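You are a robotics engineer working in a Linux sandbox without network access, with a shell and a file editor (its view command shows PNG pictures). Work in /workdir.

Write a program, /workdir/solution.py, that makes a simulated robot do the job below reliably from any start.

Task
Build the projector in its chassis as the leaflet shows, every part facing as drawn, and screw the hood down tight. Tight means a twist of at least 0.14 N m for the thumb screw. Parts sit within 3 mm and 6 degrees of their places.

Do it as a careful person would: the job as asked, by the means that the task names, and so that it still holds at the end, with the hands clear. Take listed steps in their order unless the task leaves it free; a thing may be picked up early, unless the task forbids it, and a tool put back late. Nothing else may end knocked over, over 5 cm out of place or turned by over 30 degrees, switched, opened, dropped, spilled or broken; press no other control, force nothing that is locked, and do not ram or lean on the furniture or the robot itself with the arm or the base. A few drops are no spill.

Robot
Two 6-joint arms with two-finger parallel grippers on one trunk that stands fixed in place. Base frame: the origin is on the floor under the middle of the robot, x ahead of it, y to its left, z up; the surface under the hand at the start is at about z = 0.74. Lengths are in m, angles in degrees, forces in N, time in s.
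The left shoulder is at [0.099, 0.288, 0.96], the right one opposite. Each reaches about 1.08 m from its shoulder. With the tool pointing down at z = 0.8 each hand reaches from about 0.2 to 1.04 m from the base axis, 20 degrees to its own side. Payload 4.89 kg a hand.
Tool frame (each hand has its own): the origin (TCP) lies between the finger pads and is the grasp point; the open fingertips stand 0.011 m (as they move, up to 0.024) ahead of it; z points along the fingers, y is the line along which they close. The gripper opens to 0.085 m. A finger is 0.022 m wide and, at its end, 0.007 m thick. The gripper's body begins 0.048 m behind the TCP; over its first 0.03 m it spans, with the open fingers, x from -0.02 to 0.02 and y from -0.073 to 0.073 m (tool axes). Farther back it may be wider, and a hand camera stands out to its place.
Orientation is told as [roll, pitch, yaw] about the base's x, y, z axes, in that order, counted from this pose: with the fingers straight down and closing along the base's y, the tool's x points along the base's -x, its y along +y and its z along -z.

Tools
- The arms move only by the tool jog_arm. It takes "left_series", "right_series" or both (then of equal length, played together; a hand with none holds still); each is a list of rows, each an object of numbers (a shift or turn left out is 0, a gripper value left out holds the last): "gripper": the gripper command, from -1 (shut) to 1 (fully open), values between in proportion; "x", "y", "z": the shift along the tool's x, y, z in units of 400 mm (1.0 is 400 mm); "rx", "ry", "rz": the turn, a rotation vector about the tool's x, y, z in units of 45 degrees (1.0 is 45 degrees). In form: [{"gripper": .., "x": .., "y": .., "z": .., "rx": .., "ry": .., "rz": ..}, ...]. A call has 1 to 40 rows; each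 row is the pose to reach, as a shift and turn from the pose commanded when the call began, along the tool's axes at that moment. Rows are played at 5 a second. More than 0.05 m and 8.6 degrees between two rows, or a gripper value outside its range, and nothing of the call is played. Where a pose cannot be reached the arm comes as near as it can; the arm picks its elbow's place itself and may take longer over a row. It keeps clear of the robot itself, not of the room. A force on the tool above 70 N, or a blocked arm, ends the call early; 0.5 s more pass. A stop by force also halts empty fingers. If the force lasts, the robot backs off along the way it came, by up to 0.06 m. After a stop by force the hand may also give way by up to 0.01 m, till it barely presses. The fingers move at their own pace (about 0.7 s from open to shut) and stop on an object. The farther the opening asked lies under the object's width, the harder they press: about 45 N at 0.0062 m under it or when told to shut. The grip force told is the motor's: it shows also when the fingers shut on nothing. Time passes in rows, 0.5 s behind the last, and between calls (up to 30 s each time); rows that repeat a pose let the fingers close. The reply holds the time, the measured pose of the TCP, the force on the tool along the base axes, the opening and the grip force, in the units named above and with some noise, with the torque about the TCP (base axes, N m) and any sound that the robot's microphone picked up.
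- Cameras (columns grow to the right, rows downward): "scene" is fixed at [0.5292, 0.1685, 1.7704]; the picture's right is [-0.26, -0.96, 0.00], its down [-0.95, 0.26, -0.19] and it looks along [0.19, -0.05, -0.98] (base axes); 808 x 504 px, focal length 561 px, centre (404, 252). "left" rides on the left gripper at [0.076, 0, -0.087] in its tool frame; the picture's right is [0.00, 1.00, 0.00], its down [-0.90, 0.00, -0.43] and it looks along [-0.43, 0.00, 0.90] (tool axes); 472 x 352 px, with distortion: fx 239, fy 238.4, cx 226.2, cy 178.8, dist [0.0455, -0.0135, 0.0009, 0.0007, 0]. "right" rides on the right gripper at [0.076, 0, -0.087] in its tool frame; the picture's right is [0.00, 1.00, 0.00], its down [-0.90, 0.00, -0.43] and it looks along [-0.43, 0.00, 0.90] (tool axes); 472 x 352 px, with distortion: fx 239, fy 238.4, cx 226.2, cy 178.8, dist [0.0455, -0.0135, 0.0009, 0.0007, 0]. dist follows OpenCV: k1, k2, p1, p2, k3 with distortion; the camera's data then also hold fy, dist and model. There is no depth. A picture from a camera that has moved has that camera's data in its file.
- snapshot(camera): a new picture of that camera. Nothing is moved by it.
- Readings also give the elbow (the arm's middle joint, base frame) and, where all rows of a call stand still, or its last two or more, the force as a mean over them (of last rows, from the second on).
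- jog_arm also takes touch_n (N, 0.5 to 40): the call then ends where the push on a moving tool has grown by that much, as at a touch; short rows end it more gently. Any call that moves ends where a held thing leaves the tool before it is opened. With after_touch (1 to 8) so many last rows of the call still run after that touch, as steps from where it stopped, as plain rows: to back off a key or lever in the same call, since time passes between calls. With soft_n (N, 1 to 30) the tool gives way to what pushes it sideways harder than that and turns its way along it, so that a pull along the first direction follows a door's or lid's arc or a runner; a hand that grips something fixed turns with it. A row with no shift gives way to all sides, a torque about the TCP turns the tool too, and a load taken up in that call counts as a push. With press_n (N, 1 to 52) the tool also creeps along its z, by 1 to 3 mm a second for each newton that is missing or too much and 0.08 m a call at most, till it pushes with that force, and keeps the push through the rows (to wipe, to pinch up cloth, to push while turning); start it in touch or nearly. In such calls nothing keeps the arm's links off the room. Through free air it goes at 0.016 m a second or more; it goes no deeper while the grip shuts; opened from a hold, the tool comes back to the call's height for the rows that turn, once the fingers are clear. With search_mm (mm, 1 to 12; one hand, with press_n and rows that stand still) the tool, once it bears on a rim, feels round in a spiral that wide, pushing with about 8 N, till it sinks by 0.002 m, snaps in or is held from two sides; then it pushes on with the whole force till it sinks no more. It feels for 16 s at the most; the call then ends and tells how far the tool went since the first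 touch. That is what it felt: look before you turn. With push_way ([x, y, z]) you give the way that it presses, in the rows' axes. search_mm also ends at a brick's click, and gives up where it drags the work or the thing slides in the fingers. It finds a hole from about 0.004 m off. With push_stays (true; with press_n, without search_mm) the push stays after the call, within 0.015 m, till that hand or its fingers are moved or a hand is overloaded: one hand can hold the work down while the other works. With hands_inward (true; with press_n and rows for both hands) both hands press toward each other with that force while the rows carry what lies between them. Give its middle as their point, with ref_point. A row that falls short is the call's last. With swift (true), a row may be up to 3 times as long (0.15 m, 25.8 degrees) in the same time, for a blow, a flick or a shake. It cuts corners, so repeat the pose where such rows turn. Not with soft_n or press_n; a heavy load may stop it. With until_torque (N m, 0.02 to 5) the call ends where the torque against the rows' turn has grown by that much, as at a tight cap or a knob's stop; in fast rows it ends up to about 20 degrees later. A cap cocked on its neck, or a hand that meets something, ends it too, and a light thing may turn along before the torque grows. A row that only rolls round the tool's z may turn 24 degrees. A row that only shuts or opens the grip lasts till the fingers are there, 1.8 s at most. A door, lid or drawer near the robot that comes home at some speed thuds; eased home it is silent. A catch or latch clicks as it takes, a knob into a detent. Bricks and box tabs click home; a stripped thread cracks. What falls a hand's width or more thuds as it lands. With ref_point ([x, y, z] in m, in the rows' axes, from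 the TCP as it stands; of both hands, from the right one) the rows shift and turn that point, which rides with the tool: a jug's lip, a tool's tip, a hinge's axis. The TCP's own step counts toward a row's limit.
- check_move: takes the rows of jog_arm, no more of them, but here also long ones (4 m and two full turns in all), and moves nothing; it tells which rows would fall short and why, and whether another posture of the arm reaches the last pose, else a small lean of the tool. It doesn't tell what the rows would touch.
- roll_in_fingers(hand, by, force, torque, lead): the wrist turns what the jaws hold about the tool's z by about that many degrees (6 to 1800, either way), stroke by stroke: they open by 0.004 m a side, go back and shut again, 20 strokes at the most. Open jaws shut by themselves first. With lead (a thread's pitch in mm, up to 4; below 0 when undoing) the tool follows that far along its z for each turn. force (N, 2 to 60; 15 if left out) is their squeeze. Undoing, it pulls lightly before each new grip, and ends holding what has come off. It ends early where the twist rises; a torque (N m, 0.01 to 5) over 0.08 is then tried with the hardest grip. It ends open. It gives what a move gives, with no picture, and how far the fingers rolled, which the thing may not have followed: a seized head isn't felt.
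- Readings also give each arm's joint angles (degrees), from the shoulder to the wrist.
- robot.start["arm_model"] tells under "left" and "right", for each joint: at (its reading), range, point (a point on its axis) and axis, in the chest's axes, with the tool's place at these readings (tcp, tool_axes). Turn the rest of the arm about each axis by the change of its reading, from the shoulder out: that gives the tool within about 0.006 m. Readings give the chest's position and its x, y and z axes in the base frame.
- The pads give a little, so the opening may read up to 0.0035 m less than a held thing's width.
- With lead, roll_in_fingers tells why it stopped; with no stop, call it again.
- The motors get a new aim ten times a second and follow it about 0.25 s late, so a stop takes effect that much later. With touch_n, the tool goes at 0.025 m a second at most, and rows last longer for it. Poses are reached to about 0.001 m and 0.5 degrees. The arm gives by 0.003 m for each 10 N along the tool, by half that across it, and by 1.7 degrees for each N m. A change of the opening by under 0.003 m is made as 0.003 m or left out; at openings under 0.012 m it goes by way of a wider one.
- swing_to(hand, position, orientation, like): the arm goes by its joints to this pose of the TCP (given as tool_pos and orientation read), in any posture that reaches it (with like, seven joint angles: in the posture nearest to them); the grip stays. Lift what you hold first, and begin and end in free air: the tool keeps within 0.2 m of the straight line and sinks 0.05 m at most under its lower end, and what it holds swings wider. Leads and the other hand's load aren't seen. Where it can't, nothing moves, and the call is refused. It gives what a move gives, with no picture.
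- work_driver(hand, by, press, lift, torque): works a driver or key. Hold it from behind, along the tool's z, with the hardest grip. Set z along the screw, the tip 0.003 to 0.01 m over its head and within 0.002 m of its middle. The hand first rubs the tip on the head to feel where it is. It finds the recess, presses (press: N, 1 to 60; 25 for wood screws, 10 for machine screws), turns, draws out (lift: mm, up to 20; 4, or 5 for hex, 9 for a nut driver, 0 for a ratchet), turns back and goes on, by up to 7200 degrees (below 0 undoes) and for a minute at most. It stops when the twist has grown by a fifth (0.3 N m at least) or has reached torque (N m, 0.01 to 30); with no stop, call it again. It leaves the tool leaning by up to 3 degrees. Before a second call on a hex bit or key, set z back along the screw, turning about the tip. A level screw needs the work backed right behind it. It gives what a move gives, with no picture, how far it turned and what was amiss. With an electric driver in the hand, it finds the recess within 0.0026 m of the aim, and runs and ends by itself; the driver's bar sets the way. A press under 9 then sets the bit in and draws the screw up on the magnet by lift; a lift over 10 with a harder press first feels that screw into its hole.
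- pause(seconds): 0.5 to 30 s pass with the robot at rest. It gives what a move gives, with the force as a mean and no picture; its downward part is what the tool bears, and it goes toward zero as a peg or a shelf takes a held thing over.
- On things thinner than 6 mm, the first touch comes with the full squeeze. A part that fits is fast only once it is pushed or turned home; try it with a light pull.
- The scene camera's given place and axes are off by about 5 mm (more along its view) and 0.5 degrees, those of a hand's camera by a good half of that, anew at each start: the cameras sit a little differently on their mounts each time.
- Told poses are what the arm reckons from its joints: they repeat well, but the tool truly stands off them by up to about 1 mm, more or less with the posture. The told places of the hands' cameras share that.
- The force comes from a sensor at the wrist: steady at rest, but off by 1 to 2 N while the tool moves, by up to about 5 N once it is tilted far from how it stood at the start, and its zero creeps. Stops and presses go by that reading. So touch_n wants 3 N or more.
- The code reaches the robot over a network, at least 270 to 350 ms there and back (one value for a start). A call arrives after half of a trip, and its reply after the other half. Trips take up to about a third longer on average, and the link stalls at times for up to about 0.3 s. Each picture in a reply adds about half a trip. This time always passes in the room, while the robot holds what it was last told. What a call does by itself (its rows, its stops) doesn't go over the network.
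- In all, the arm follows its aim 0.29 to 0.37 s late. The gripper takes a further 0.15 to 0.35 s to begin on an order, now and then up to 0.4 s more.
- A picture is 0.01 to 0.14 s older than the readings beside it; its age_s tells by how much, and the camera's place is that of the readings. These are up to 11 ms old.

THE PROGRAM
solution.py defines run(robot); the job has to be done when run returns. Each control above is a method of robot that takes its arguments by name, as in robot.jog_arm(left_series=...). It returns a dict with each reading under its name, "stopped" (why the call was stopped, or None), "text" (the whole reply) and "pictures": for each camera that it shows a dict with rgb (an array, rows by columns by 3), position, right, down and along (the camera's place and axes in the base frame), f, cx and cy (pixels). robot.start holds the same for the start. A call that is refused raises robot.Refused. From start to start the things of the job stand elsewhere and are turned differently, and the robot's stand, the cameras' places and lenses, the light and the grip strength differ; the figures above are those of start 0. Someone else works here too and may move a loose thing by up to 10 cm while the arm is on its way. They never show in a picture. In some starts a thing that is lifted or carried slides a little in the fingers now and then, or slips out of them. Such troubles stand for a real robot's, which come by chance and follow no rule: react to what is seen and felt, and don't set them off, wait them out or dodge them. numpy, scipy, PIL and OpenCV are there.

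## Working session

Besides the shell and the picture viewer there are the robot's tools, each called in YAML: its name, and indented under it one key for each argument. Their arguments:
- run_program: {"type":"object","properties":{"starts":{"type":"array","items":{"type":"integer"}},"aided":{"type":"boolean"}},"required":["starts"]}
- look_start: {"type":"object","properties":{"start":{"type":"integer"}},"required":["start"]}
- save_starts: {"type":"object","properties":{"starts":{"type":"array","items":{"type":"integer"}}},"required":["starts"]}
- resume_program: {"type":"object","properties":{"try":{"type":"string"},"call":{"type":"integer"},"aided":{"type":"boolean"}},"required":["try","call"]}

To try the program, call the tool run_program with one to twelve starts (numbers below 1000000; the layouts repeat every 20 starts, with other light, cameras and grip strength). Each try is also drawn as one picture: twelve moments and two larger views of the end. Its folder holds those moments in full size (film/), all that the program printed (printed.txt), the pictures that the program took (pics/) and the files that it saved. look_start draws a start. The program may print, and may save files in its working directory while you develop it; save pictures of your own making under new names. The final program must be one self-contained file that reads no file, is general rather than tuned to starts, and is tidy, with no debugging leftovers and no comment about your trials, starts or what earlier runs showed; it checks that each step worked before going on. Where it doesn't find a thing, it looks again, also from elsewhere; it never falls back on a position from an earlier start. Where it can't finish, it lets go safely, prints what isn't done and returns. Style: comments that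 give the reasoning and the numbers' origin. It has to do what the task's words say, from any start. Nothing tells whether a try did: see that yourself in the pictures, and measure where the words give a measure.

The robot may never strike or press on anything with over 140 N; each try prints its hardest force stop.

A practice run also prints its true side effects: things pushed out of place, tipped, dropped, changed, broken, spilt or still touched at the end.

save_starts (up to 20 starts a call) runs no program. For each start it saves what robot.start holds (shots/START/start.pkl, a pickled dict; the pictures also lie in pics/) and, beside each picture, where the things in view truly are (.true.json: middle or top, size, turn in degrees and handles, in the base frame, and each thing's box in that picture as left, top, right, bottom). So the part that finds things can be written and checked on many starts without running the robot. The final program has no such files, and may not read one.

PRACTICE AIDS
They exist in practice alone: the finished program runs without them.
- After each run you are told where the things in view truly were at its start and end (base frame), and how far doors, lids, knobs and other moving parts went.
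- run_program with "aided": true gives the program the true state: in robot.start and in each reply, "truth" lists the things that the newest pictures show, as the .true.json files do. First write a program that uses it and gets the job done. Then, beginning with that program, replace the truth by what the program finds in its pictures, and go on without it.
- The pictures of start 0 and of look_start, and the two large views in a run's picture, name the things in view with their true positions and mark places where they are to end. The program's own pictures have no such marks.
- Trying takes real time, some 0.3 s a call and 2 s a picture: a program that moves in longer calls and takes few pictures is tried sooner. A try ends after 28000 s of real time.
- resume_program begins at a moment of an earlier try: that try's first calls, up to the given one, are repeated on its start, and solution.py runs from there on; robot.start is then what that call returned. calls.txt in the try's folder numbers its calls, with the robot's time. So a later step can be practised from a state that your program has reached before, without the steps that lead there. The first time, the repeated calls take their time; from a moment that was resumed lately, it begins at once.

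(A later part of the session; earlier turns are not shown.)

run_program:
  starts: [3,4,6,13,15,16,18,9]
  aided: true

```text
start 3: the program ran to its end; ended at 279 s after 130 calls; force stops 0; side effects: none; picture: runs/006_start3/film.png
truly, at the start (base frame, m): finned lamp block middle [0.579, 0.3, 0.761], turned -98.0 degrees; blue light funnel middle [0.673, 0.496, 0.761], turned 88.0 degrees; fresnel lens middle [0.74, 0.395, 0.767], turned -90.0 degrees; picture panel middle [0.74, 0.355, 0.767], turned -90.0 degrees; fresnel lens middle [0.74, 0.275, 0.767], turned -90.0 degrees; fold mirror middle [0.74, 0.315, 0.767], turned -90.0 degrees; lens unit middle [0.831, 0.381, 0.76], turned 26.0 degrees; cooling fan middle [0.618, 0.391, 0.76], turned 42.0 degrees; driver board middle [0.74, 0.235, 0.765], turned -90.0 degrees; projector hood middle [0.57, -0.166, 0.774], turned 171.0 degrees; thumb screw middle [0.552, 0.118, 0.751], turned 112.0 degrees; thumb screw middle [0.459, 0.008, 0.751], turned 58.0 degrees; projector chassis middle [0.68, 0.07, 0.772], turned -90.0 degrees; projector leaflet middle [0.95, 0.016, 0.873], turned -96.0 degrees
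truly, at the end (base frame, m): finned lamp block middle [0.579, 0.3, 0.761], turned -98.0 degrees; blue light funnel middle [0.673, 0.497, 0.761], turned 88.0 degrees; fresnel lens middle [0.741, 0.395, 0.767], turned -90.0 degrees; picture panel middle [0.74, 0.355, 0.767], turned -90.0 degrees; fresnel lens middle [0.74, 0.275, 0.767], turned -90.0 degrees; fold mirror middle [0.74, 0.315, 0.767], turned -90.0 degrees; lens unit middle [0.831, 0.381, 0.76], turned 26.0 degrees; cooling fan middle [0.618, 0.39, 0.76], turned 41.0 degrees; driver board middle [0.74, 0.235, 0.765], turned -90.0 degrees; projector hood middle [0.57, -0.166, 0.774], turned 171.0 degrees; thumb screw middle [0.564, 0.17, 0.751], turned 162.0 degrees; projector chassis middle [0.68, 0.07, 0.772], turned -90.0 degrees
 F [0.3, 0.5, 0.8] ([0.0, -0.0, -0.015], -50.0, 0) []
   back 208.4 gap 0.056 28.1 F [-0.5, 0.8, 0.6] ([0.0, 0.0, -0.015], -90.0, 0) []
   low 210.2 gap 0.056 28.2 F [-0.6, 0.4, 0.9] ([0.0, 0.0, -0.015], -90.0, 0) []
   set 212.9 gap 0.056 28.0 F [-0.6, 0.0, 2.2] ([-0.0, -0.0, -0.015], -90.0, 0) []
   open 214.5 gap 0.076 0.1 F [-0.5, -0.1, 1.2] ([-0.0, 0.0, -0.014], -90.0, 0) []
projector hood right [ 0.57  -0.166  0.774]
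   above 224.2 gap 0.0344 0.1 F [-0.6, -0.2, -0.6] ([0.001, -0.001, -0.136], 171.0, 0) []
   down 226.4 gap 0.0344 0.1 F [-0.6, -0.6, 0.1] ([0.0, 0.001, -0.046], 171.0, 0) []
   grip 228.1 gap 0.016 25.0 F [-0.8, -0.5, -0.6] ([-0.001, 0.0, -0.045], 171.0, 0) []
   lift 230.1 gap 0.016 25.0 F [-0.7, -0.3, -2.5] ([0.0, 0.001, -0.046], 171.0, 0) []
   carry 232.5 gap 0.016 24.7 F [-0.2, -0.5, -2.2] ([-0.0, 0.0, -0.046], -149.0, 0) []
   back 234.8 gap 0.016 24.3 F [-1.1, -0.2, -2.0] ([0.0, -0.0, -0.045], 171.0, 0) []
   low 236.6 gap 0.016 24.7 F [-0.3, -0.2, -1.7] ([0.0, 0.001, -0.046], 171.0, 0) []
   set 239.3 gap 0.016 24.5 F [-0.7, -0.9, -1.4] ([0.0, -0.0, -0.046], 171.0, 0) []
   open 241.3 gap 0.0344 0.2 F [-0.8, -1.0, -0.1] ([0.0, -0.0, -0.046], 171.0, 0) []
thumb screw left [0.552 0.118 0.751]
   above 250.9 gap 0.042 0.1 F [-1.0, 0.8, 1.0] ([-0.002, -0.0, -0.107], 112.0, 90) []
   down 253.0 gap 0.042 0.0 F [-0.6, 0.8, 1.2] ([0.012, 0.052, -0.017], 162.0, 90) []
   MOVED2 {'name': 'thumb screw', 'centre': [0.552, 0.118, 0.751], 'size': [0.022, 0.022, 0.028], 'yaw': 112.0, 'tilt': 90, 'foot_top_z': [0.74, 0.762]} {'name': 'thumb screw', 'centre': [0.564, 0.17, 0.751], 'size': [0.022, 0.022, 0.028], 'yaw': 162.0, 'tilt': 90, 'foot_top_z': [0.738, 0.764]}
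thumb screw left [0.459 0.008 0.751]
   above 259.9 gap 0.042 0.0 F [-0.7, 0.5, 0.6] ([0.001, 0.0, -0.107], 58.0, 90) []
   down 262.0 gap 0.042 0.0 F [-0.6, -0.3, 1.0] ([-0.0, 0.0, -0.017], 58.0, 90) []
   grip 264.4 gap 0.022 28.1 F [-0.6, 0.1, 0.9] ([-0.0, 0.0, -0.017], -32.0, 90) []
   lift 266.3 gap 0.022 27.6 F [-0.1, 0.0, 0.2] ([-0.0, 0.0, -0.018], -19.0, 90) []
   carry 268.9 gap 0.022 28.1 F [-0.4, 0.1, 0.3] ([0.0, 0.0, -0.017], 1.0, 90) []
   back 271.4 gap 0.022 28.2 F [-0.6, 0.1, 0.0] ([0.0, -0.0, -0.017], -43.0, 90) []
   low 273.1 gap 0.022 28.3 F [-0.1, 0.1, 1.0] ([0.0, -0.0, -0.017], -43.0, 90) []
   set 275.9 gap 0.022 28.8 F [-1.1, 0.4, 2.1] ([-0.0, -0.0, -0.017], -27.0, 90) []
   open 277.4 gap 0.0424 0.1 F [-0.9, 0.1, 0.8] ([0.001, -0.001, -0.017], -32.0, 90) []

start 4: the program ran to its end; ended at 313 s after 139 calls; force stops 0; side effects: none; picture: runs/006_start4/film.png
truly, at the start (base frame, m): finned lamp block middle [0.503, 0.207, 0.761], turned 71.0 degrees; blue light funnel middle [0.639, 0.321, 0.761], turned -75.0 degrees; fresnel lens middle [0.74, 0.395, 0.767], turned -90.0 degrees; picture panel middle [0.74, 0.355, 0.767], turned -90.0 degrees; fresnel lens middle [0.74, 0.275, 0.767], turned -90.0 degrees; fold mirror middle [0.74, 0.315, 0.767], turned -90.0 degrees; lens unit middle [0.562, 0.317, 0.76], turned 103.0 degrees; cooling fan middle [0.746, -0.076, 0.76], turned 61.0 degrees; driver board middle [0.74, 0.235, 0.765], turned -90.0 degrees; projector hood middle [0.662, -0.268, 0.774], turned -177.0 degrees; thumb screw middle [0.494, -0.124, 0.751], turned 6.0 degrees; thumb screw middle [0.496, 0.111, 0.751], turned 167.0 degrees; projector chassis middle [0.68, 0.07, 0.772], turned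 -90.0 degrees; projector leaflet middle [0.939, -0.017, 0.873], turned -108.0 degrees
truly, at the end (base frame, m): finned lamp block middle [0.503, 0.207, 0.761], turned 71.0 degrees; blue light funnel middle [0.639, 0.321, 0.761], turned -75.0 degrees; fresnel lens middle [0.74, 0.395, 0.767], turned -90.0 degrees; picture panel middle [0.74, 0.355, 0.767], turned -90.0 degrees; fresnel lens middle [0.74, 0.274, 0.767], turned -90.0 degrees; fold mirror middle [0.74, 0.314, 0.767], turned -90.0 degrees; lens unit middle [0.562, 0.317, 0.76], turned 103.0 degrees; cooling fan middle [0.746, -0.075, 0.76], turned 61.0 degrees; driver board middle [0.689, 0.263, 0.745], turned 0.0 degrees; projector hood middle [0.663, -0.268, 0.774], turned -177.0 degrees; thumb screw middle [0.495, -0.126, 0.751], turned -84.0 degrees; thumb screw middle [0.497, 0.113, 0.751], turned 77.0 degrees; projector chassis middle [0.68, 0.07, 0.772], turned -90.0 degrees
0, -0.001, -0.046], -177.0, 0) []
   lift 246.6 gap 0.016 35.0 F [0.1, 0.3, -1.2] ([0.0, -0.0, -0.046], -177.0, 0) []
   carry 249.0 gap 0.016 35.0 F [0.1, -0.9, -1.5] ([0.0, 0.001, -0.046], -137.0, 0) []
   back 251.8 gap 0.016 34.9 F [-0.4, -0.7, -0.6] ([0.001, -0.001, -0.046], -177.0, 0) []
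   low 253.6 gap 0.016 35.5 F [-0.2, 0.4, -0.9] ([0.001, -0.001, -0.046], -177.0, 0) []
STOPPED stopped in row 9 (right hand): the force on the tool changed by as much as was asked; the commanded pose now lies on the row's line, as far along as the tool got
   set 256.6 gap 0.016 35.1 F [0.5, -0.9, -0.6] ([0.0, -0.0, -0.046], -177.0, 0) ["stopped in row 9 (right hand): the force on the tool changed by as much as was asked; the commanded pose now lies on the row's line, as far along as the tool got"]
   open 258.3 gap 0.0344 0.1 F [0.3, -0.7, 0.8] ([0.001, -0.0, -0.047], -177.0, 0) []
thumb screw right [ 0.494 -0.124  0.751]
   above 263.7 gap 0.0423 0.1 F [-0.1, -1.0, -0.4] ([-0.0, 0.0, -0.107], 6.0, 90) []
   down 266.2 gap 0.0423 0.0 F [0.5, -0.1, 0.5] ([0.001, 0.0, -0.017], 6.0, 90) []
   grip 268.7 gap 0.0216 21.9 F [-0.2, -0.4, 0.8] ([0.001, 0.0, -0.017], -84.0, 90) []
   lift 270.9 gap 0.0216 22.0 F [0.0, 0.0, -0.8] ([0.001, 0.0, -0.017], -84.0, 90) []
   carry 273.5 gap 0.0216 21.9 F [0.2, -0.5, -0.6] ([0.0, 0.0, -0.017], -49.0, 90) []
   back 276.1 gap 0.0216 22.7 F [-0.9, -0.1, -0.3] ([0.001, 0.0, -0.017], -93.0, 90) []
   low 277.9 gap 0.0216 21.9 F [0.0, -0.2, -0.1] ([0.001, 0.0, -0.017], -88.0, 90) []
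   set 280.8 gap 0.0216 21.9 F [-0.1, -1.0, 0.2] ([0.001, -0.001, -0.017], -89.0, 90) []
   open 282.6 gap 0.0423 0.1 F [-0.2, -0.8, 0.6] ([0.001, -0.002, -0.017], -84.0, 90) []
thumb screw left [0.496 0.111 0.751]
   above 292.7 gap 0.0423 0.1 F [0.1, 0.2, 0.8] ([0.0, -0.0, -0.107], 167.0, 90) []
   down 295.0 gap 0.0423 0.0 F [0.2, 0.1, 0.1] ([-0.0, 0.0, -0.017], 167.0, 90) []
   grip 297.4 gap 0.0221 22.4 F [0.1, -0.1, 0.4] ([-0.0, 0.0, -0.017], 77.0, 90) []
   lift 299.5 gap 0.0221 22.3 F [0.0, 0.4, -0.8] ([-0.0, 0.0, -0.018], 67.0, 90) []
   carry 302.1 gap 0.0221 22.4 F [0.5, -0.3, 0.0] ([0.0, 0.0, -0.017], 111.0, 90) []
   back 304.8 gap 0.0221 22.1 F [-0.2, 0.0, 0.2] ([0.0, -0.0, -0.017], 74.0, 90) []
   low 306.7 gap 0.0221 22.4 F [0.3, 0.1, 0.4] ([0.001, 0.0, -0.017], 74.0, 90) []
   set 309.5 gap 0.0221 21.9 F [0.3, 0.0, -0.1] ([0.001, -0.0, -0.017], 73.0, 90) []
   open 311.1 gap 0.0423 0.0 F [0.2, 0.1, 0.4] ([0.001, 0.002, -0.017], 77.0, 90) []

start 6: the program ran to its end; ended at 281 s after 136 calls; force stops 0; side effects: none; picture: runs/006_start6/film.png
truly, at the start (base frame, m): finned lamp block middle [0.617, 0.183, 0.761], turned 128.0 degrees; blue light funnel middle [0.82, 0.35, 0.761], turned 91.0 degrees; fresnel lens middle [0.74, 0.295, 0.767], turned -90.0 degrees; picture panel middle [0.74, 0.255, 0.767], turned -90.0 degrees; fresnel lens middle [0.74, 0.175, 0.767], turned -90.0 degrees; fold mirror middle [0.74, 0.215, 0.767], turned -90.0 degrees; lens unit middle [0.48, 0.027, 0.76], turned 134.0 degrees; cooling fan middle [0.573, 0.112, 0.76], turned 178.0 degrees; driver board middle [0.74, 0.135, 0.765], turned -90.0 degrees; projector hood middle [0.674, -0.315, 0.774], turned 176.0 degrees; thumb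 screw middle [0.551, -0.033, 0.751], turned 75.0 degrees; thumb screw middle [0.487, -0.237, 0.751], turned 165.0 degrees; projector chassis middle [0.68, -0.03, 0.772], turned -90.0 degrees
truly, at the end (base frame, m): finned lamp block middle [0.617, 0.183, 0.761], turned 128.0 degrees; blue light funnel middle [0.821, 0.35, 0.761], turned 91.0 degrees; fresnel lens middle [0.74, 0.295, 0.767], turned -90.0 degrees; picture panel middle [0.74, 0.255, 0.767], turned -90.0 degrees; fresnel lens middle [0.74, 0.174, 0.767], turned -90.0 degrees; fold mirror middle [0.74, 0.215, 0.767], turned -90.0 degrees; lens unit middle [0.48, 0.027, 0.76], turned 134.0 degrees; cooling fan middle [0.572, 0.112, 0.76], turned 178.0 degrees; driver board middle [0.741, 0.135, 0.765], turned -90.0 degrees; projector hood middle [0.675, -0.313, 0.774], turned 174.0 degrees; thumb screw middle [0.55, -0.032, 0.751], turned 165.0 degrees; thumb screw middle [0.488, -0.234, 0.751], turned 75.0 degrees; projector chassis middle [0.68, -0.03, 0.772], turned -90.0 degrees; projector leaflet middle [0.923, -0.11, 0.873], turned -92.0 degrees
 0.002, -0.126], 174.0, 0) ['stopped in row 5 (right hand): the held thing left the tool; the commanded pose is now the measured one']
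   carry 225.0 gap 0.0073 0.1 F [0.6, 0.6, -0.1] ([0.121, 0.002, -0.126], 174.0, 0) []
   back 227.5 gap 0.0073 0.1 F [0.2, 0.1, 0.2] ([0.001, 0.002, -0.126], 174.0, 0) []
   low 229.3 gap 0.0073 0.1 F [0.8, 0.4, 0.7] ([0.0, 0.002, -0.07], 174.0, 0) []
STOPPED stopped in row 7 (right hand): the force on the tool changed by as much as was asked; the commanded pose now lies on the row's line, as far along as the tool got
   set 231.4 gap 0.0073 0.0 F [0.6, 0.3, 0.4] ([0.0, 0.002, -0.059], 174.0, 0) ["stopped in row 7 (right hand): the force on the tool changed by as much as was asked; the commanded pose now lies on the row's line, as far along as the tool got"]
   open 232.9 gap 0.0344 0.0 F [0.9, 0.3, 0.0] ([0.0, 0.002, -0.059], 174.0, 0) []
thumb screw right [ 0.551 -0.033  0.751]
   above 238.6 gap 0.0423 0.1 F [0.7, -0.1, 0.3] ([-0.001, -0.0, -0.108], 75.0, 90) []
   down 240.7 gap 0.0423 0.1 F [0.7, -0.1, 0.9] ([0.001, -0.0, -0.017], 75.0, 90) []
   grip 242.9 gap 0.0221 18.1 F [0.5, 0.0, 1.0] ([0.001, -0.0, -0.017], 163.0, 90) []
   lift 245.0 gap 0.0221 18.3 F [0.3, 0.7, 0.1] ([0.001, 0.001, -0.016], 162.0, 90) []
   carry 247.5 gap 0.0221 18.0 F [0.9, 0.5, 0.2] ([0.0, 0.001, -0.017], 167.0, 90) []
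   back 250.0 gap 0.0221 18.0 F [-0.2, 0.4, 0.7] ([0.0, 0.0, -0.017], 179.0, 90) []
   low 251.7 gap 0.0221 18.2 F [0.6, 0.1, 0.3] ([0.001, 0.0, -0.016], 162.0, 90) []
   set 254.4 gap 0.0221 18.8 F [0.5, 0.0, 1.2] ([0.0, 0.0, -0.016], 160.0, 90) []
   open 256.1 gap 0.0423 0.1 F [0.3, 0.4, 1.1] ([-0.001, 0.001, -0.017], 165.0, 90) []
thumb screw right [ 0.487 -0.237  0.751]
   above 262.3 gap 0.0423 0.1 F [0.4, 0.5, 0.2] ([-0.0, -0.001, -0.107], 165.0, 90) []
   down 264.4 gap 0.0423 0.1 F [0.5, 0.1, 0.9] ([-0.001, 0.0, -0.018], 165.0, 90) []
   grip 266.8 gap 0.0221 18.8 F [0.3, 0.1, 0.2] ([-0.0, 0.0, -0.017], 75.0, 90) []
   lift 268.9 gap 0.0221 18.7 F [0.3, 0.2, 0.2] ([-0.001, 0.0, -0.016], 107.0, 90) []
   carry 271.2 gap 0.0221 18.7 F [1.2, 0.5, 0.7] ([0.0, -0.0, -0.017], 159.0, 90) []
   back 273.5 gap 0.0221 19.0 F [0.1, 0.4, 0.2] ([-0.001, 0.0, -0.017], 78.0, 90) []
   low 275.2 gap 0.0221 18.2 F [0.9, 0.9, 0.7] ([-0.0, -0.0, -0.017], 124.0, 90) []
   set 277.9 gap 0.0221 18.6 F [0.6, 0.4, 0.6] ([-0.001, -0.0, -0.016], 120.0, 90) []
   open 279.4 gap 0.0423 0.0 F [0.0, 0.2, 1.1] ([0.0, 0.002, -0.016], 75.0, 90) []

start 13: the program ran to its end; ended at 310 s after 139 calls; force stops 0; side effects: none; picture: runs/006_start13/film.png
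truly, at the start (base frame, m): finned lamp block middle [0.537, 0.258, 0.761], turned 119.0 degrees; blue light funnel middle [0.565, 0.126, 0.761], turned -106.0 degrees; fresnel lens middle [0.69, 0.195, 0.767], turned -90.0 degrees; picture panel middle [0.69, 0.155, 0.767], turned -90.0 degrees; fresnel lens middle [0.69, 0.075, 0.767], turned -90.0 degrees; fold mirror middle [0.69, 0.115, 0.767], turned -90.0 degrees; lens unit middle [0.486, -0.04, 0.76], turned 69.0 degrees; cooling fan middle [0.785, 0.056, 0.76], turned -78.0 degrees; driver board middle [0.69, 0.035, 0.765], turned -90.0 degrees; projector hood middle [0.555, -0.421, 0.774], turned 132.0 degrees; thumb screw middle [0.453, -0.122, 0.751], turned -95.0 degrees; thumb screw middle [0.585, 0.015, 0.751], turned -34.0 degrees; projector leaflet middle [0.878, -0.24, 0.873], turned -74.0 degrees; projector chassis middle [0.63, -0.13, 0.772], turned -90.0 degrees
truly, at the end (base frame, m): finned lamp block middle [0.536, 0.258, 0.761], turned 119.0 degrees; blue light funnel middle [0.565, 0.126, 0.761], turned -106.0 degrees; fresnel lens middle [0.69, 0.195, 0.767], turned -90.0 degrees; picture panel middle [0.69, 0.155, 0.767], turned -90.0 degrees; fresnel lens middle [0.691, 0.075, 0.767], turned -90.0 degrees; fold mirror middle [0.69, 0.115, 0.767], turned -90.0 degrees; lens unit middle [0.486, -0.04, 0.76], turned 69.0 degrees; cooling fan middle [0.785, 0.056, 0.76], turned -78.0 degrees; driver board middle [0.69, 0.035, 0.765], turned -90.0 degrees; projector hood middle [0.554, -0.42, 0.774], turned 132.0 degrees; thumb screw middle [0.455, -0.122, 0.751], turned -6.0 degrees; thumb screw middle [0.583, 0.013, 0.751], turned -124.0 degrees; projector chassis middle [0.63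, -0.13, 0.772], turned -90.0 degrees; projector leaflet middle [0.878, -0.24, 0.873], turned -74.0 degrees
32.0, 0) []
   lift 241.9 gap 0.016 25.7 F [0.5, 0.2, -1.1] ([-0.001, 0.001, -0.044], 132.0, 0) []
   carry 244.3 gap 0.016 25.9 F [1.2, -0.6, -1.2] ([-0.002, 0.0, -0.045], 172.0, 1) []
   back 246.7 gap 0.016 26.1 F [-0.5, -0.3, -1.4] ([-0.0, 0.001, -0.044], 132.0, 0) []
   low 248.4 gap 0.016 26.3 F [0.4, -0.5, -1.2] ([-0.001, 0.001, -0.044], 132.0, 0) []
   set 251.2 gap 0.016 26.5 F [-0.1, -0.4, -1.3] ([-0.001, 0.001, -0.045], 132.0, 0) []
   open 253.0 gap 0.0343 0.1 F [0.4, -0.3, 0.4] ([-0.001, 0.001, -0.046], 132.0, 0) []
thumb screw right [ 0.453 -0.122  0.751]
   above 260.9 gap 0.0423 0.1 F [1.0, -0.5, -0.2] ([0.001, 0.001, -0.107], -95.0, 90) []
   down 263.1 gap 0.0423 0.1 F [0.3, -0.6, 0.5] ([-0.0, 0.0, -0.017], -95.0, 90) []
   grip 265.6 gap 0.0219 16.5 F [0.5, -0.8, 0.4] ([0.001, 0.0, -0.017], 175.0, 90) []
   lift 267.9 gap 0.0219 16.9 F [0.1, -0.2, -0.6] ([-0.0, 0.0, -0.017], -119.0, 90) []
   carry 270.4 gap 0.0219 16.8 F [-0.1, -0.8, -0.5] ([0.0, -0.001, -0.017], -11.0, 90) []
   back 273.0 gap 0.0219 17.1 F [0.1, -0.6, -0.9] ([-0.001, -0.0, -0.017], -61.0, 90) []
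   low 274.8 gap 0.0219 16.5 F [0.4, -0.8, -0.1] ([0.0, 0.0, -0.017], -166.0, 90) []
   set 277.6 gap 0.0219 17.3 F [0.4, -0.2, -0.2] ([0.0, 0.0, -0.017], -94.0, 90) []
   open 279.2 gap 0.0417 0.1 F [0.7, -0.5, -0.2] ([0.003, -0.0, -0.017], -6.0, 90) []
thumb screw left [0.585 0.015 0.751]
   above 289.7 gap 0.042 0.0 F [1.0, -0.1, 0.2] ([-0.001, -0.0, -0.107], -34.0, 90) []
   down 291.9 gap 0.042 0.1 F [0.5, 0.6, 1.6] ([-0.0, -0.0, -0.017], -34.0, 90) []
   grip 294.3 gap 0.0219 16.9 F [0.0, -0.2, 2.5] ([0.0, 0.0, -0.018], -112.0, 90) []
   lift 296.2 gap 0.0219 17.4 F [1.1, -0.2, -0.8] ([-0.0, 0.0, -0.018], -113.0, 90) []
   carry 298.8 gap 0.0219 16.5 F [1.7, -0.2, -0.2] ([0.0, 0.0, -0.019], -11.0, 89) []
   back 301.3 gap 0.0219 16.5 F [0.3, -0.3, -0.1] ([0.0, -0.0, -0.018], -143.0, 90) []
   low 303.1 gap 0.0219 16.8 F [0.6, 0.3, -0.3] ([-0.0, -0.0, -0.018], -145.0, 90) []
STOPPED stopped in row 9 (left hand): the force on the tool changed by as much as was asked; the commanded pose now lies on the row's line, as far along as the tool got
   set 306.4 gap 0.0219 16.6 F [1.1, -0.3, 0.9] ([-0.0, 0.0, -0.018], -128.0, 90) ["stopped in row 9 (left hand): the force on the tool changed by as much as was asked; the commanded pose now lies on the row's line, as far along as the tool got"]
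   open 308.1 gap 0.0417 0.1 F [1.0, -0.1, 0.2] ([-0.001, -0.002, -0.018], -124.0, 90) []

start 15: the program ran to its end; ended at 302 s after 138 calls; force stops 0; side effects: none; picture: runs/006_start15/film.png
truly, at the start (base frame, m): finned lamp block middle [0.554, 0.29, 0.761], turned 166.0 degrees; blue light funnel middle [0.531, 0.002, 0.761], turned -101.0 degrees; fresnel lens middle [0.74, 0.295, 0.767], turned -90.0 degrees; picture panel middle [0.74, 0.255, 0.767], turned -90.0 degrees; fresnel lens middle [0.74, 0.175, 0.767], turned -90.0 degrees; fold mirror middle [0.74, 0.215, 0.767], turned -90.0 degrees; lens unit middle [0.833, 0.323, 0.76], turned 134.0 degrees; cooling fan middle [0.642, -0.179, 0.76], turned -125.0 degrees; driver board middle [0.74, 0.135, 0.765], turned -90.0 degrees; projector hood middle [0.7, -0.318, 0.774], turned -94.0 degrees; thumb screw middle [0.476, -0.21, 0.751], turned 161.0 degrees; thumb screw middle [0.502, -0.266, 0.751], turned 93.0 degrees; projector chassis middle [0.68, -0.03, 0.772], turned -90.0 degrees; projector leaflet middle [0.944, -0.104, 0.873], turned -73.0 degrees
truly, at the end (base frame, m): finned lamp block middle [0.554, 0.289, 0.761], turned 166.0 degrees; blue light funnel middle [0.53, 0.002, 0.761], turned -101.0 degrees; fresnel lens middle [0.74, 0.295, 0.767], turned -90.0 degrees; picture panel middle [0.74, 0.255, 0.767], turned -90.0 degrees; fresnel lens middle [0.74, 0.175, 0.767], turned -90.0 degrees; fold mirror middle [0.74, 0.215, 0.767], turned -90.0 degrees; lens unit middle [0.832, 0.323, 0.76], turned 134.0 degrees; cooling fan middle [0.642, -0.178, 0.76], turned -125.0 degrees; driver board middle [0.74, 0.135, 0.765], turned -90.0 degrees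; projector hood middle [0.699, -0.317, 0.774], turned -94.0 degrees; thumb screw middle [0.476, -0.211, 0.751], turned -109.0 degrees; thumb screw middle [0.501, -0.267, 0.751], turned -177.0 degrees; projector chassis middle [0.68, -0.03, 0.772], turned -90.0 degrees
t 240.7 gap 0.016 34.1 F [0.0, -0.4, -1.5] ([0.0, 0.001, -0.045], -94.0, 1) []
   carry 243.2 gap 0.016 34.3 F [0.5, -0.3, -1.6] ([-0.001, 0.001, -0.045], -54.0, 1) []
   back 245.5 gap 0.016 34.5 F [-0.1, -0.3, -0.8] ([0.0, 0.0, -0.045], -94.0, 1) []
   low 247.3 gap 0.016 34.2 F [-0.2, -0.3, -0.9] ([-0.001, 0.0, -0.046], -94.0, 0) []
STOPPED stopped in row 9 (right hand): the force on the tool changed by as much as was asked; the commanded pose now lies on the row's line, as far along as the tool got
   set 250.3 gap 0.016 34.5 F [0.0, -0.3, -1.0] ([-0.001, 0.001, -0.046], -94.0, 0) ["stopped in row 9 (right hand): the force on the tool changed by as much as was asked; the commanded pose now lies on the row's line, as far along as the tool got"]
   open 251.9 gap 0.0344 0.1 F [0.1, -0.3, 0.1] ([-0.001, 0.001, -0.047], -94.0, 0) []
thumb screw right [ 0.476 -0.21   0.751]
   above 259.1 gap 0.0424 0.1 F [0.4, -0.7, 0.2] ([-0.0, 0.0, -0.107], 161.0, 90) []
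   down 261.3 gap 0.0424 0.0 F [0.2, -0.5, 0.6] ([0.0, 0.0, -0.017], 161.0, 90) []
   grip 263.6 gap 0.0216 21.6 F [0.3, -0.3, 0.2] ([0.0, -0.001, -0.017], -109.0, 90) []
   lift 265.8 gap 0.0216 21.2 F [0.1, -0.4, -0.9] ([0.0, -0.0, -0.018], -107.0, 90) []
   carry 268.3 gap 0.0216 22.0 F [0.5, -0.2, -0.1] ([-0.0, -0.0, -0.017], -69.0, 90) []
   back 270.7 gap 0.0216 21.9 F [-0.1, -0.5, -0.2] ([-0.001, -0.0, -0.018], -108.0, 90) []
   low 272.5 gap 0.0216 21.3 F [-0.1, -0.4, -0.3] ([0.001, 0.0, -0.017], -108.0, 90) []
   set 275.3 gap 0.0216 22.0 F [-0.2, -0.1, 0.1] ([0.0, 0.0, -0.017], -113.0, 90) []
   open 276.9 gap 0.0424 0.1 F [-0.1, 0.0, 0.5] ([0.0, -0.001, -0.017], -109.0, 90) []
thumb screw right [ 0.502 -0.266  0.751]
   above 282.6 gap 0.0424 0.1 F [-0.2, -0.3, 0.0] ([-0.001, 0.0, -0.108], 93.0, 90) []
   down 284.8 gap 0.0424 0.0 F [0.0, -0.3, 0.2] ([0.0, -0.0, -0.017], 93.0, 90) []
   grip 287.3 gap 0.0216 22.0 F [-0.1, -0.2, 0.4] ([-0.0, -0.0, -0.016], -177.0, 90) []
   lift 289.5 gap 0.0216 22.0 F [0.1, -0.3, -0.6] ([0.0, -0.001, -0.016], -177.0, 90) []
   carry 291.8 gap 0.0216 21.0 F [0.8, -0.1, -0.5] ([0.001, -0.001, -0.017], -137.0, 90) []
   back 294.2 gap 0.0216 21.9 F [-0.1, 0.0, -0.2] ([-0.0, -0.0, -0.017], 179.0, 90) []
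   low 296.0 gap 0.0216 21.9 F [-0.1, -0.2, -0.1] ([0.0, -0.001, -0.016], -173.0, 90) []
   set 298.8 gap 0.0216 22.0 F [0.5, -0.5, -0.1] ([-0.0, 0.0, -0.017], -178.0, 90) []
   open 300.4 gap 0.0424 0.1 F [0.2, -0.3, 0.3] ([-0.001, -0.001, -0.017], -177.0, 90) []

start 16: the program ran to its end; ended at 274 s after 131 calls; force stops 0; side effects: none; picture: runs/006_start16/film.png
truly, at the start (base frame, m): finned lamp block middle [0.518, 0.404, 0.761], turned -29.0 degrees; blue light funnel middle [0.641, 0.484, 0.761], turned 139.0 degrees; fresnel lens middle [0.69, 0.345, 0.767], turned -90.0 degrees; picture panel middle [0.69, 0.305, 0.767], turned -90.0 degrees; fresnel lens middle [0.69, 0.225, 0.767], turned -90.0 degrees; fold mirror middle [0.69, 0.265, 0.767], turned -90.0 degrees; lens unit middle [0.544, 0.285, 0.76], turned -155.0 degrees; cooling fan middle [0.579, 0.387, 0.76], turned 99.0 degrees; driver board middle [0.69, 0.185, 0.765], turned -90.0 degrees; projector hood middle [0.575, -0.295, 0.774], turned -37.0 degrees; thumb screw middle [0.473, 0.0, 0.751], turned 52.0 degrees; thumb screw middle [0.542, -0.124, 0.751], turned -89.0 degrees; projector chassis middle [0.63, 0.02, 0.772], turned -90.0 degrees; projector leaflet middle [0.883, -0.046, 0.873], turned -103.0 degrees
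truly, at the end (base frame, m): finned lamp block middle [0.517, 0.404, 0.761], turned -29.0 degrees; blue light funnel middle [0.641, 0.483, 0.761], turned 139.0 degrees; fresnel lens middle [0.69, 0.345, 0.767], turned -90.0 degrees; picture panel middle [0.69, 0.305, 0.767], turned -90.0 degrees; fresnel lens middle [0.69, 0.225, 0.767], turned -90.0 degrees; fold mirror middle [0.69, 0.265, 0.767], turned -90.0 degrees; lens unit middle [0.544, 0.284, 0.76], turned -155.0 degrees; cooling fan middle [0.578, 0.387, 0.76], turned 99.0 degrees; driver board middle [0.689, 0.184, 0.765], turned -90.0 degrees; projector hood middle [0.54, -0.368, 0.774], turned -37.0 degrees; thumb screw middle [0.473, -0.001, 0.751], turned -38.0 degrees; thumb screw middle [0.545, -0.123, 0.751], turned 1.0 degrees; projector chassis middle [0.63, 0.02, 0.772], turned -90.0 degrees; projector leaflet middle [0.883, -0.046, 0.873], turned -103.0 degrees
], -50.0, 0) []
   back 199.9 gap 0.0561 28.1 F [-0.6, 1.4, -0.2] ([-0.0, -0.001, -0.014], -90.0, 0) []
   low 201.7 gap 0.0561 28.0 F [0.9, 0.8, 0.1] ([-0.001, -0.001, -0.014], -90.0, 0) []
   set 204.4 gap 0.0561 28.0 F [-0.1, 0.9, -0.5] ([-0.001, -0.0, -0.014], -90.0, 0) []
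   open 206.1 gap 0.076 0.0 F [-0.3, 1.1, 0.1] ([-0.001, -0.0, -0.014], -90.0, 1) []
projector hood right [ 0.575 -0.295  0.774]
   above 215.4 gap 0.034 0.0 F [0.1, 0.5, 0.3] ([0.0, 0.0, -0.135], -37.0, 0) []
   down 217.5 gap 0.034 0.1 F [0.1, 0.2, 0.1] ([-0.035, -0.073, -0.046], -37.0, 0) []
   MOVED2 {'name': 'projector hood', 'centre': [0.575, -0.295, 0.774], 'size': [0.204, 0.138, 0.069], 'yaw': -37.0, 'tilt': 0, 'foot_top_z': [0.74, 0.809]} {'name': 'projector hood', 'centre': [0.54, -0.368, 0.774], 'size': [0.204, 0.138, 0.069], 'yaw': -37.0, 'tilt': 0, 'foot_top_z': [0.74, 0.809]}
thumb screw left [0.473 0.    0.751]
   above 226.8 gap 0.042 0.0 F [-0.6, 0.4, 0.2] ([-0.0, -0.001, -0.107], 52.0, 90) []
   down 229.0 gap 0.042 0.0 F [0.0, 0.9, 0.2] ([-0.001, -0.0, -0.016], 52.0, 90) []
   grip 231.6 gap 0.0216 28.0 F [0.1, 0.9, 0.3] ([-0.001, -0.0, -0.017], -38.0, 90) []
   lift 233.8 gap 0.0216 27.8 F [0.1, 0.5, -1.3] ([-0.0, -0.001, -0.016], -28.0, 90) []
   carry 236.2 gap 0.0216 28.4 F [0.6, 0.8, -0.6] ([-0.001, -0.0, -0.017], 1.0, 90) []
   back 238.5 gap 0.0216 27.8 F [-0.8, 1.2, -0.4] ([-0.001, -0.001, -0.016], -22.0, 89) []
   low 240.2 gap 0.0216 28.4 F [-0.1, 1.0, -0.7] ([-0.001, -0.001, -0.016], -34.0, 90) []
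   set 242.9 gap 0.0216 27.9 F [0.4, 1.1, -0.9] ([-0.001, 0.0, -0.017], -45.0, 90) []
   open 244.6 gap 0.0424 0.0 F [0.0, 1.2, -0.5] ([0.0, -0.001, -0.018], -38.0, 90) []
thumb screw right [ 0.542 -0.124  0.751]
   above 254.8 gap 0.042 0.0 F [-0.2, 0.0, 0.2] ([0.001, 0.001, -0.107], -89.0, 90) []
   down 256.9 gap 0.042 0.0 F [0.0, 0.2, 0.1] ([-0.0, 0.0, -0.017], -89.0, 90) []
   grip 259.2 gap 0.0221 28.2 F [-0.2, 0.0, 0.2] ([-0.0, 0.0, -0.017], 0.0, 90) []
   lift 261.4 gap 0.0221 28.5 F [0.0, 0.0, -0.4] ([0.0, 0.001, -0.017], -35.0, 89) []
   carry 263.8 gap 0.0221 27.7 F [0.4, 0.2, 0.0] ([0.0, 0.0, -0.016], 12.0, 90) []
   back 266.3 gap 0.0221 27.8 F [-0.3, 0.5, -0.7] ([-0.0, 0.001, -0.017], -48.0, 90) []
   low 268.0 gap 0.0221 28.0 F [-0.4, 0.4, 0.0] ([0.0, 0.0, -0.016], -48.0, 90) []
   set 270.8 gap 0.0221 28.3 F [0.4, 0.2, -0.1] ([0.0, 0.001, -0.016], -45.0, 90) []
   open 272.4 gap 0.0424 0.2 F [0.5, -0.1, 0.7] ([0.002, 0.001, -0.017], 1.0, 90) []

start 18: the program ran to its end; ended at 287 s after 130 calls; force stops 0; side effects: none; picture: runs/006_start18/film.png
truly, at the start (base frame, m): finned lamp block middle [0.612, 0.479, 0.761], turned 39.0 degrees; blue light funnel middle [0.529, 0.339, 0.761], turned -163.0 degrees; fresnel lens middle [0.69, 0.395, 0.767], turned -90.0 degrees; picture panel middle [0.69, 0.355, 0.767], turned -90.0 degrees; fresnel lens middle [0.69, 0.275, 0.767], turned -90.0 degrees; fold mirror middle [0.69, 0.315, 0.767], turned -90.0 degrees; lens unit middle [0.44, 0.198, 0.76], turned -99.0 degrees; cooling fan middle [0.723, 0.117, 0.76], turned -8.0 degrees; driver board middle [0.69, 0.235, 0.765], turned -90.0 degrees; projector hood middle [0.656, -0.21, 0.774], turned 79.0 degrees;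 thumb screw middle [0.47, 0.123, 0.751], turned -138.0 degrees; thumb screw middle [0.449, 0.014, 0.751], turned -80.0 degrees; projector chassis middle [0.63, 0.07, 0.772], turned -90.0 degrees; projector leaflet middle [0.904, 0.05, 0.873], turned -99.0 degrees
truly, at the end (base frame, m): finned lamp block middle [0.612, 0.479, 0.761], turned 39.0 degrees; blue light funnel middle [0.529, 0.339, 0.761], turned -163.0 degrees; fresnel lens middle [0.69, 0.395, 0.767], turned -90.0 degrees; picture panel middle [0.69, 0.354, 0.767], turned -90.0 degrees; fresnel lens middle [0.69, 0.274, 0.767], turned -90.0 degrees; fold mirror middle [0.598, 0.316, 0.762], turned -60.0 degrees; lens unit middle [0.44, 0.197, 0.76], turned -99.0 degrees; cooling fan middle [0.724, 0.117, 0.76], turned -8.0 degrees; driver board middle [0.69, 0.235, 0.765], turned -90.0 degrees; projector hood middle [0.657, -0.21, 0.774], turned 79.0 degrees; thumb screw middle [0.47, 0.122, 0.751], turned -48.0 degrees; thumb screw middle [0.479, 0.089, 0.748], turned 116.0 degrees; projector chassis middle [0.63, 0.07, 0.772], turned -90.0 degrees; projector leaflet middle [0.904, 0.05, 0.873], turned -99.0 degrees
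0) []
   back 212.6 gap 0.056 24.0 F [-0.9, -0.1, -0.9] ([-0.0, 0.0, -0.014], -90.0, 0) []
   low 214.5 gap 0.056 24.0 F [-0.6, -0.2, 0.2] ([0.0, 0.001, -0.014], -90.0, 0) []
   set 217.2 gap 0.056 24.4 F [-0.2, -0.4, -0.1] ([-0.0, -0.0, -0.014], -90.0, 0) []
   open 218.8 gap 0.076 0.0 F [-0.5, -0.5, -0.1] ([-0.0, -0.0, -0.014], -90.0, 0) []
projector hood right [ 0.656 -0.21   0.774]
   above 229.2 gap 0.0345 0.1 F [1.0, -0.5, -0.1] ([-0.0, -0.0, -0.135], 79.0, 0) []
   down 231.4 gap 0.0345 0.0 F [1.1, 0.1, 0.0] ([-0.0, 0.001, -0.046], 79.0, 0) []
   grip 233.1 gap 0.0159 26.6 F [1.1, 0.4, 0.0] ([-0.0, 0.001, -0.045], 79.0, 0) []
   lift 235.1 gap 0.0159 26.6 F [1.1, -0.9, -1.8] ([0.001, 0.001, -0.045], 79.0, 0) []
   carry 237.6 gap 0.0159 26.7 F [1.1, -0.4, -1.6] ([-0.001, 0.001, -0.046], 119.0, 0) []
   back 240.2 gap 0.0159 26.2 F [0.2, -0.2, -1.1] ([-0.0, 0.0, -0.045], 79.0, 0) []
   low 242.0 gap 0.0159 26.6 F [0.8, -0.1, -0.9] ([0.0, 0.001, -0.045], 79.0, 0) []
   set 244.8 gap 0.0159 26.5 F [0.0, -0.1, -0.4] ([-0.001, 0.0, -0.045], 79.0, 0) []
   open 246.5 gap 0.0345 0.1 F [0.6, -0.1, 0.2] ([0.0, 0.0, -0.046], 79.0, 0) []
thumb screw left [0.47  0.123 0.751]
   above 256.4 gap 0.042 0.0 F [-0.5, 0.1, -0.2] ([-0.0, -0.0, -0.106], -138.0, 90) []
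   down 258.6 gap 0.042 0.1 F [-0.1, -0.7, -0.3] ([-0.001, -0.0, -0.017], -138.0, 90) []
   grip 261.4 gap 0.0215 18.9 F [-0.1, 0.0, 0.0] ([-0.001, -0.001, -0.017], -37.0, 90) []
   lift 263.7 gap 0.0215 18.0 F [0.2, -0.3, -1.5] ([-0.0, 0.0, -0.017], -16.0, 90) []
   carry 266.3 gap 0.0215 18.4 F [-0.1, 0.0, -0.9] ([-0.001, -0.001, -0.017], 6.0, 90) []
   back 269.0 gap 0.0215 18.3 F [-1.0, -0.1, -0.4] ([-0.0, -0.001, -0.016], -25.0, 90) []
   low 270.9 gap 0.0215 18.4 F [-0.4, -0.2, -0.6] ([-0.001, -0.001, -0.017], -26.0, 90) []
   set 273.7 gap 0.0215 18.6 F [-0.6, -0.2, -0.4] ([-0.0, -0.001, -0.017], -47.0, 90) []
   open 275.3 gap 0.0423 0.0 F [-0.5, -0.5, -0.1] ([-0.0, -0.001, -0.017], -48.0, 90) []
thumb screw left [0.449 0.014 0.751]
   above 282.6 gap 0.0423 0.0 F [-0.4, 0.5, -0.4] ([-0.001, 0.001, -0.107], -80.0, 90) []
   down 284.9 gap 0.0423 0.1 F [-0.6, 0.1, -0.2] ([0.03, 0.074, -0.019], 116.0, 60) []
   MOVED2 {'name': 'thumb screw', 'centre': [0.449, 0.014, 0.751], 'size': [0.022, 0.022, 0.028], 'yaw': -80.0, 'tilt': 90, 'foot_top_z': [0.74, 0.762]} {'name': 'thumb screw', 'centre': [0.479, 0.089, 0.748], 'size': [0.022, 0.022, 0.028], 'yaw': 116.0, 'tilt': 60, 'foot_top_z': [0.73, 0.767]}

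start 9: the program ran to its end; ended at 300 s after 138 calls; force stops 0; side effects: none; picture: runs/006_start9/film.png
truly, at the start (base frame, m): finned lamp block middle [0.529, 0.058, 0.761], turned 178.0 degrees; blue light funnel middle [0.694, 0.205, 0.761], turned -125.0 degrees; fresnel lens middle [0.79, 0.245, 0.767], turned -90.0 degrees; picture panel middle [0.79, 0.205, 0.767], turned -90.0 degrees; fresnel lens middle [0.79, 0.125, 0.767], turned -90.0 degrees; fold mirror middle [0.79, 0.165, 0.767], turned -90.0 degrees; lens unit middle [0.553, -0.08, 0.76], turned -155.0 degrees; cooling fan middle [0.661, 0.115, 0.76], turned 26.0 degrees; driver board middle [0.79, 0.085, 0.765], turned -90.0 degrees; projector hood middle [0.715, -0.349, 0.774], turned 72.0 degrees; thumb screw middle [0.531, -0.254, 0.751], turned -138.0 degrees; thumb screw middle [0.846, -0.055, 0.751], turned -143.0 degrees; projector chassis middle [0.73, -0.08, 0.772], turned -90.0 degrees
truly, at the end (base frame, m): finned lamp block middle [0.53, 0.058, 0.761], turned 178.0 degrees; blue light funnel middle [0.694, 0.204, 0.761], turned -125.0 degrees; fresnel lens middle [0.79, 0.245, 0.767], turned -90.0 degrees; picture panel middle [0.79, 0.205, 0.767], turned -90.0 degrees; fresnel lens middle [0.79, 0.124, 0.767], turned -90.0 degrees; fold mirror middle [0.79, 0.165, 0.767], turned -90.0 degrees; lens unit middle [0.553, -0.08, 0.76], turned -155.0 degrees; cooling fan middle [0.664, 0.117, 0.76], turned 26.0 degrees; driver board middle [0.79, 0.085, 0.765], turned -90.0 degrees; projector hood middle [0.715, -0.349, 0.774], turned 72.0 degrees; thumb screw middle [0.847, -0.056, 0.751], turned -53.0 degrees; projector leaflet middle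 [1.001, -0.017, 0.873], turned -87.0 degrees; projector chassis middle [0.73, -0.08, 0.772], turned -90.0 degrees
, -1.2] ([0.0, 0.0, -0.046], 72.0, 0) []
   set 250.2 gap 0.016 33.6 F [0.2, -1.0, 0.5] ([0.0, 0.0, -0.046], 72.0, 0) []
   open 251.8 gap 0.0343 0.1 F [0.6, -0.2, 0.4] ([0.0, -0.0, -0.046], 72.0, 0) []
thumb screw right [ 0.531 -0.254  0.751]
   above 257.1 gap 0.0425 0.0 F [0.6, -0.5, 0.1] ([-0.0, 0.0, -0.107], -138.0, 90) []
   down 259.2 gap 0.0425 0.0 F [0.4, -0.5, 0.4] ([0.0, 0.001, -0.017], -138.0, 90) []
   grip 261.5 gap 0.0221 20.9 F [0.6, -0.2, 0.4] ([0.0, 0.0, -0.017], 6.0, 90) []
   lift 263.5 gap 0.0221 21.2 F [0.6, -0.4, -0.9] ([-0.0, 0.0, -0.018], 87.0, 90) []
   carry 266.0 gap 0.0221 21.7 F [0.2, -0.5, -0.1] ([-0.0, 0.0, -0.018], 80.0, 90) []
   back 268.3 gap 0.0221 21.0 F [0.1, -0.5, 0.2] ([0.001, 0.0, -0.017], 64.0, 90) []
   low 270.1 gap 0.0221 21.4 F [0.1, -0.2, 0.2] ([0.0, 0.0, -0.017], 98.0, 90) []
STOPPED stopped in row 9 (right hand): the force on the tool changed by as much as was asked; the commanded pose now lies on the row's line, as far along as the tool got
   set 273.1 gap 0.0221 21.8 F [0.2, -0.5, 0.2] ([0.001, -0.0, -0.017], 115.0, 90) ["stopped in row 9 (right hand): the force on the tool changed by as much as was asked; the commanded pose now lies on the row's line, as far along as the tool got"]
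   open 274.8 gap 0.0425 0.1 F [0.4, -0.3, 0.3] ([-0.001, 0.002, -0.017], 132.0, 90) []
thumb screw right [ 0.846 -0.055  0.751]
   above 280.6 gap 0.0425 0.0 F [0.4, -0.3, -0.3] ([-0.002, 0.001, -0.107], -143.0, 90) []
   down 282.8 gap 0.0425 0.1 F [0.1, -0.5, 0.8] ([0.0, 0.001, -0.017], -143.0, 90) []
   grip 285.0 gap 0.0221 21.6 F [0.1, -0.5, 1.0] ([0.0, 0.001, -0.017], -53.0, 90) []
   lift 286.9 gap 0.0221 21.6 F [0.3, -0.3, -0.6] ([-0.0, -0.0, -0.017], -54.0, 90) []
   carry 289.4 gap 0.0221 21.4 F [0.4, 0.1, -0.4] ([-0.0, 0.001, -0.017], -19.0, 90) []
   back 291.7 gap 0.0221 21.5 F [0.4, -0.5, -0.4] ([0.0, -0.0, -0.018], -57.0, 90) []
   low 293.5 gap 0.0221 21.6 F [0.8, -0.3, 0.2] ([0.001, 0.001, -0.017], -58.0, 90) []
STOPPED stopped in row 9 (right hand): the force on the tool changed by as much as was asked; the commanded pose now lies on the row's line, as far along as the tool got
   set 296.5 gap 0.0221 21.4 F [0.2, -0.4, 0.5] ([0.001, 0.0, -0.017], -53.0, 90) ["stopped in row 9 (right hand): the force on the tool changed by as much as was asked; the commanded pose now lies on the row's line, as far along as the tool got"]
   open 298.1 gap 0.0425 0.2 F [0.4, 0.0, 0.6] ([0.002, -0.001, -0.017], -53.0, 90) []
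```

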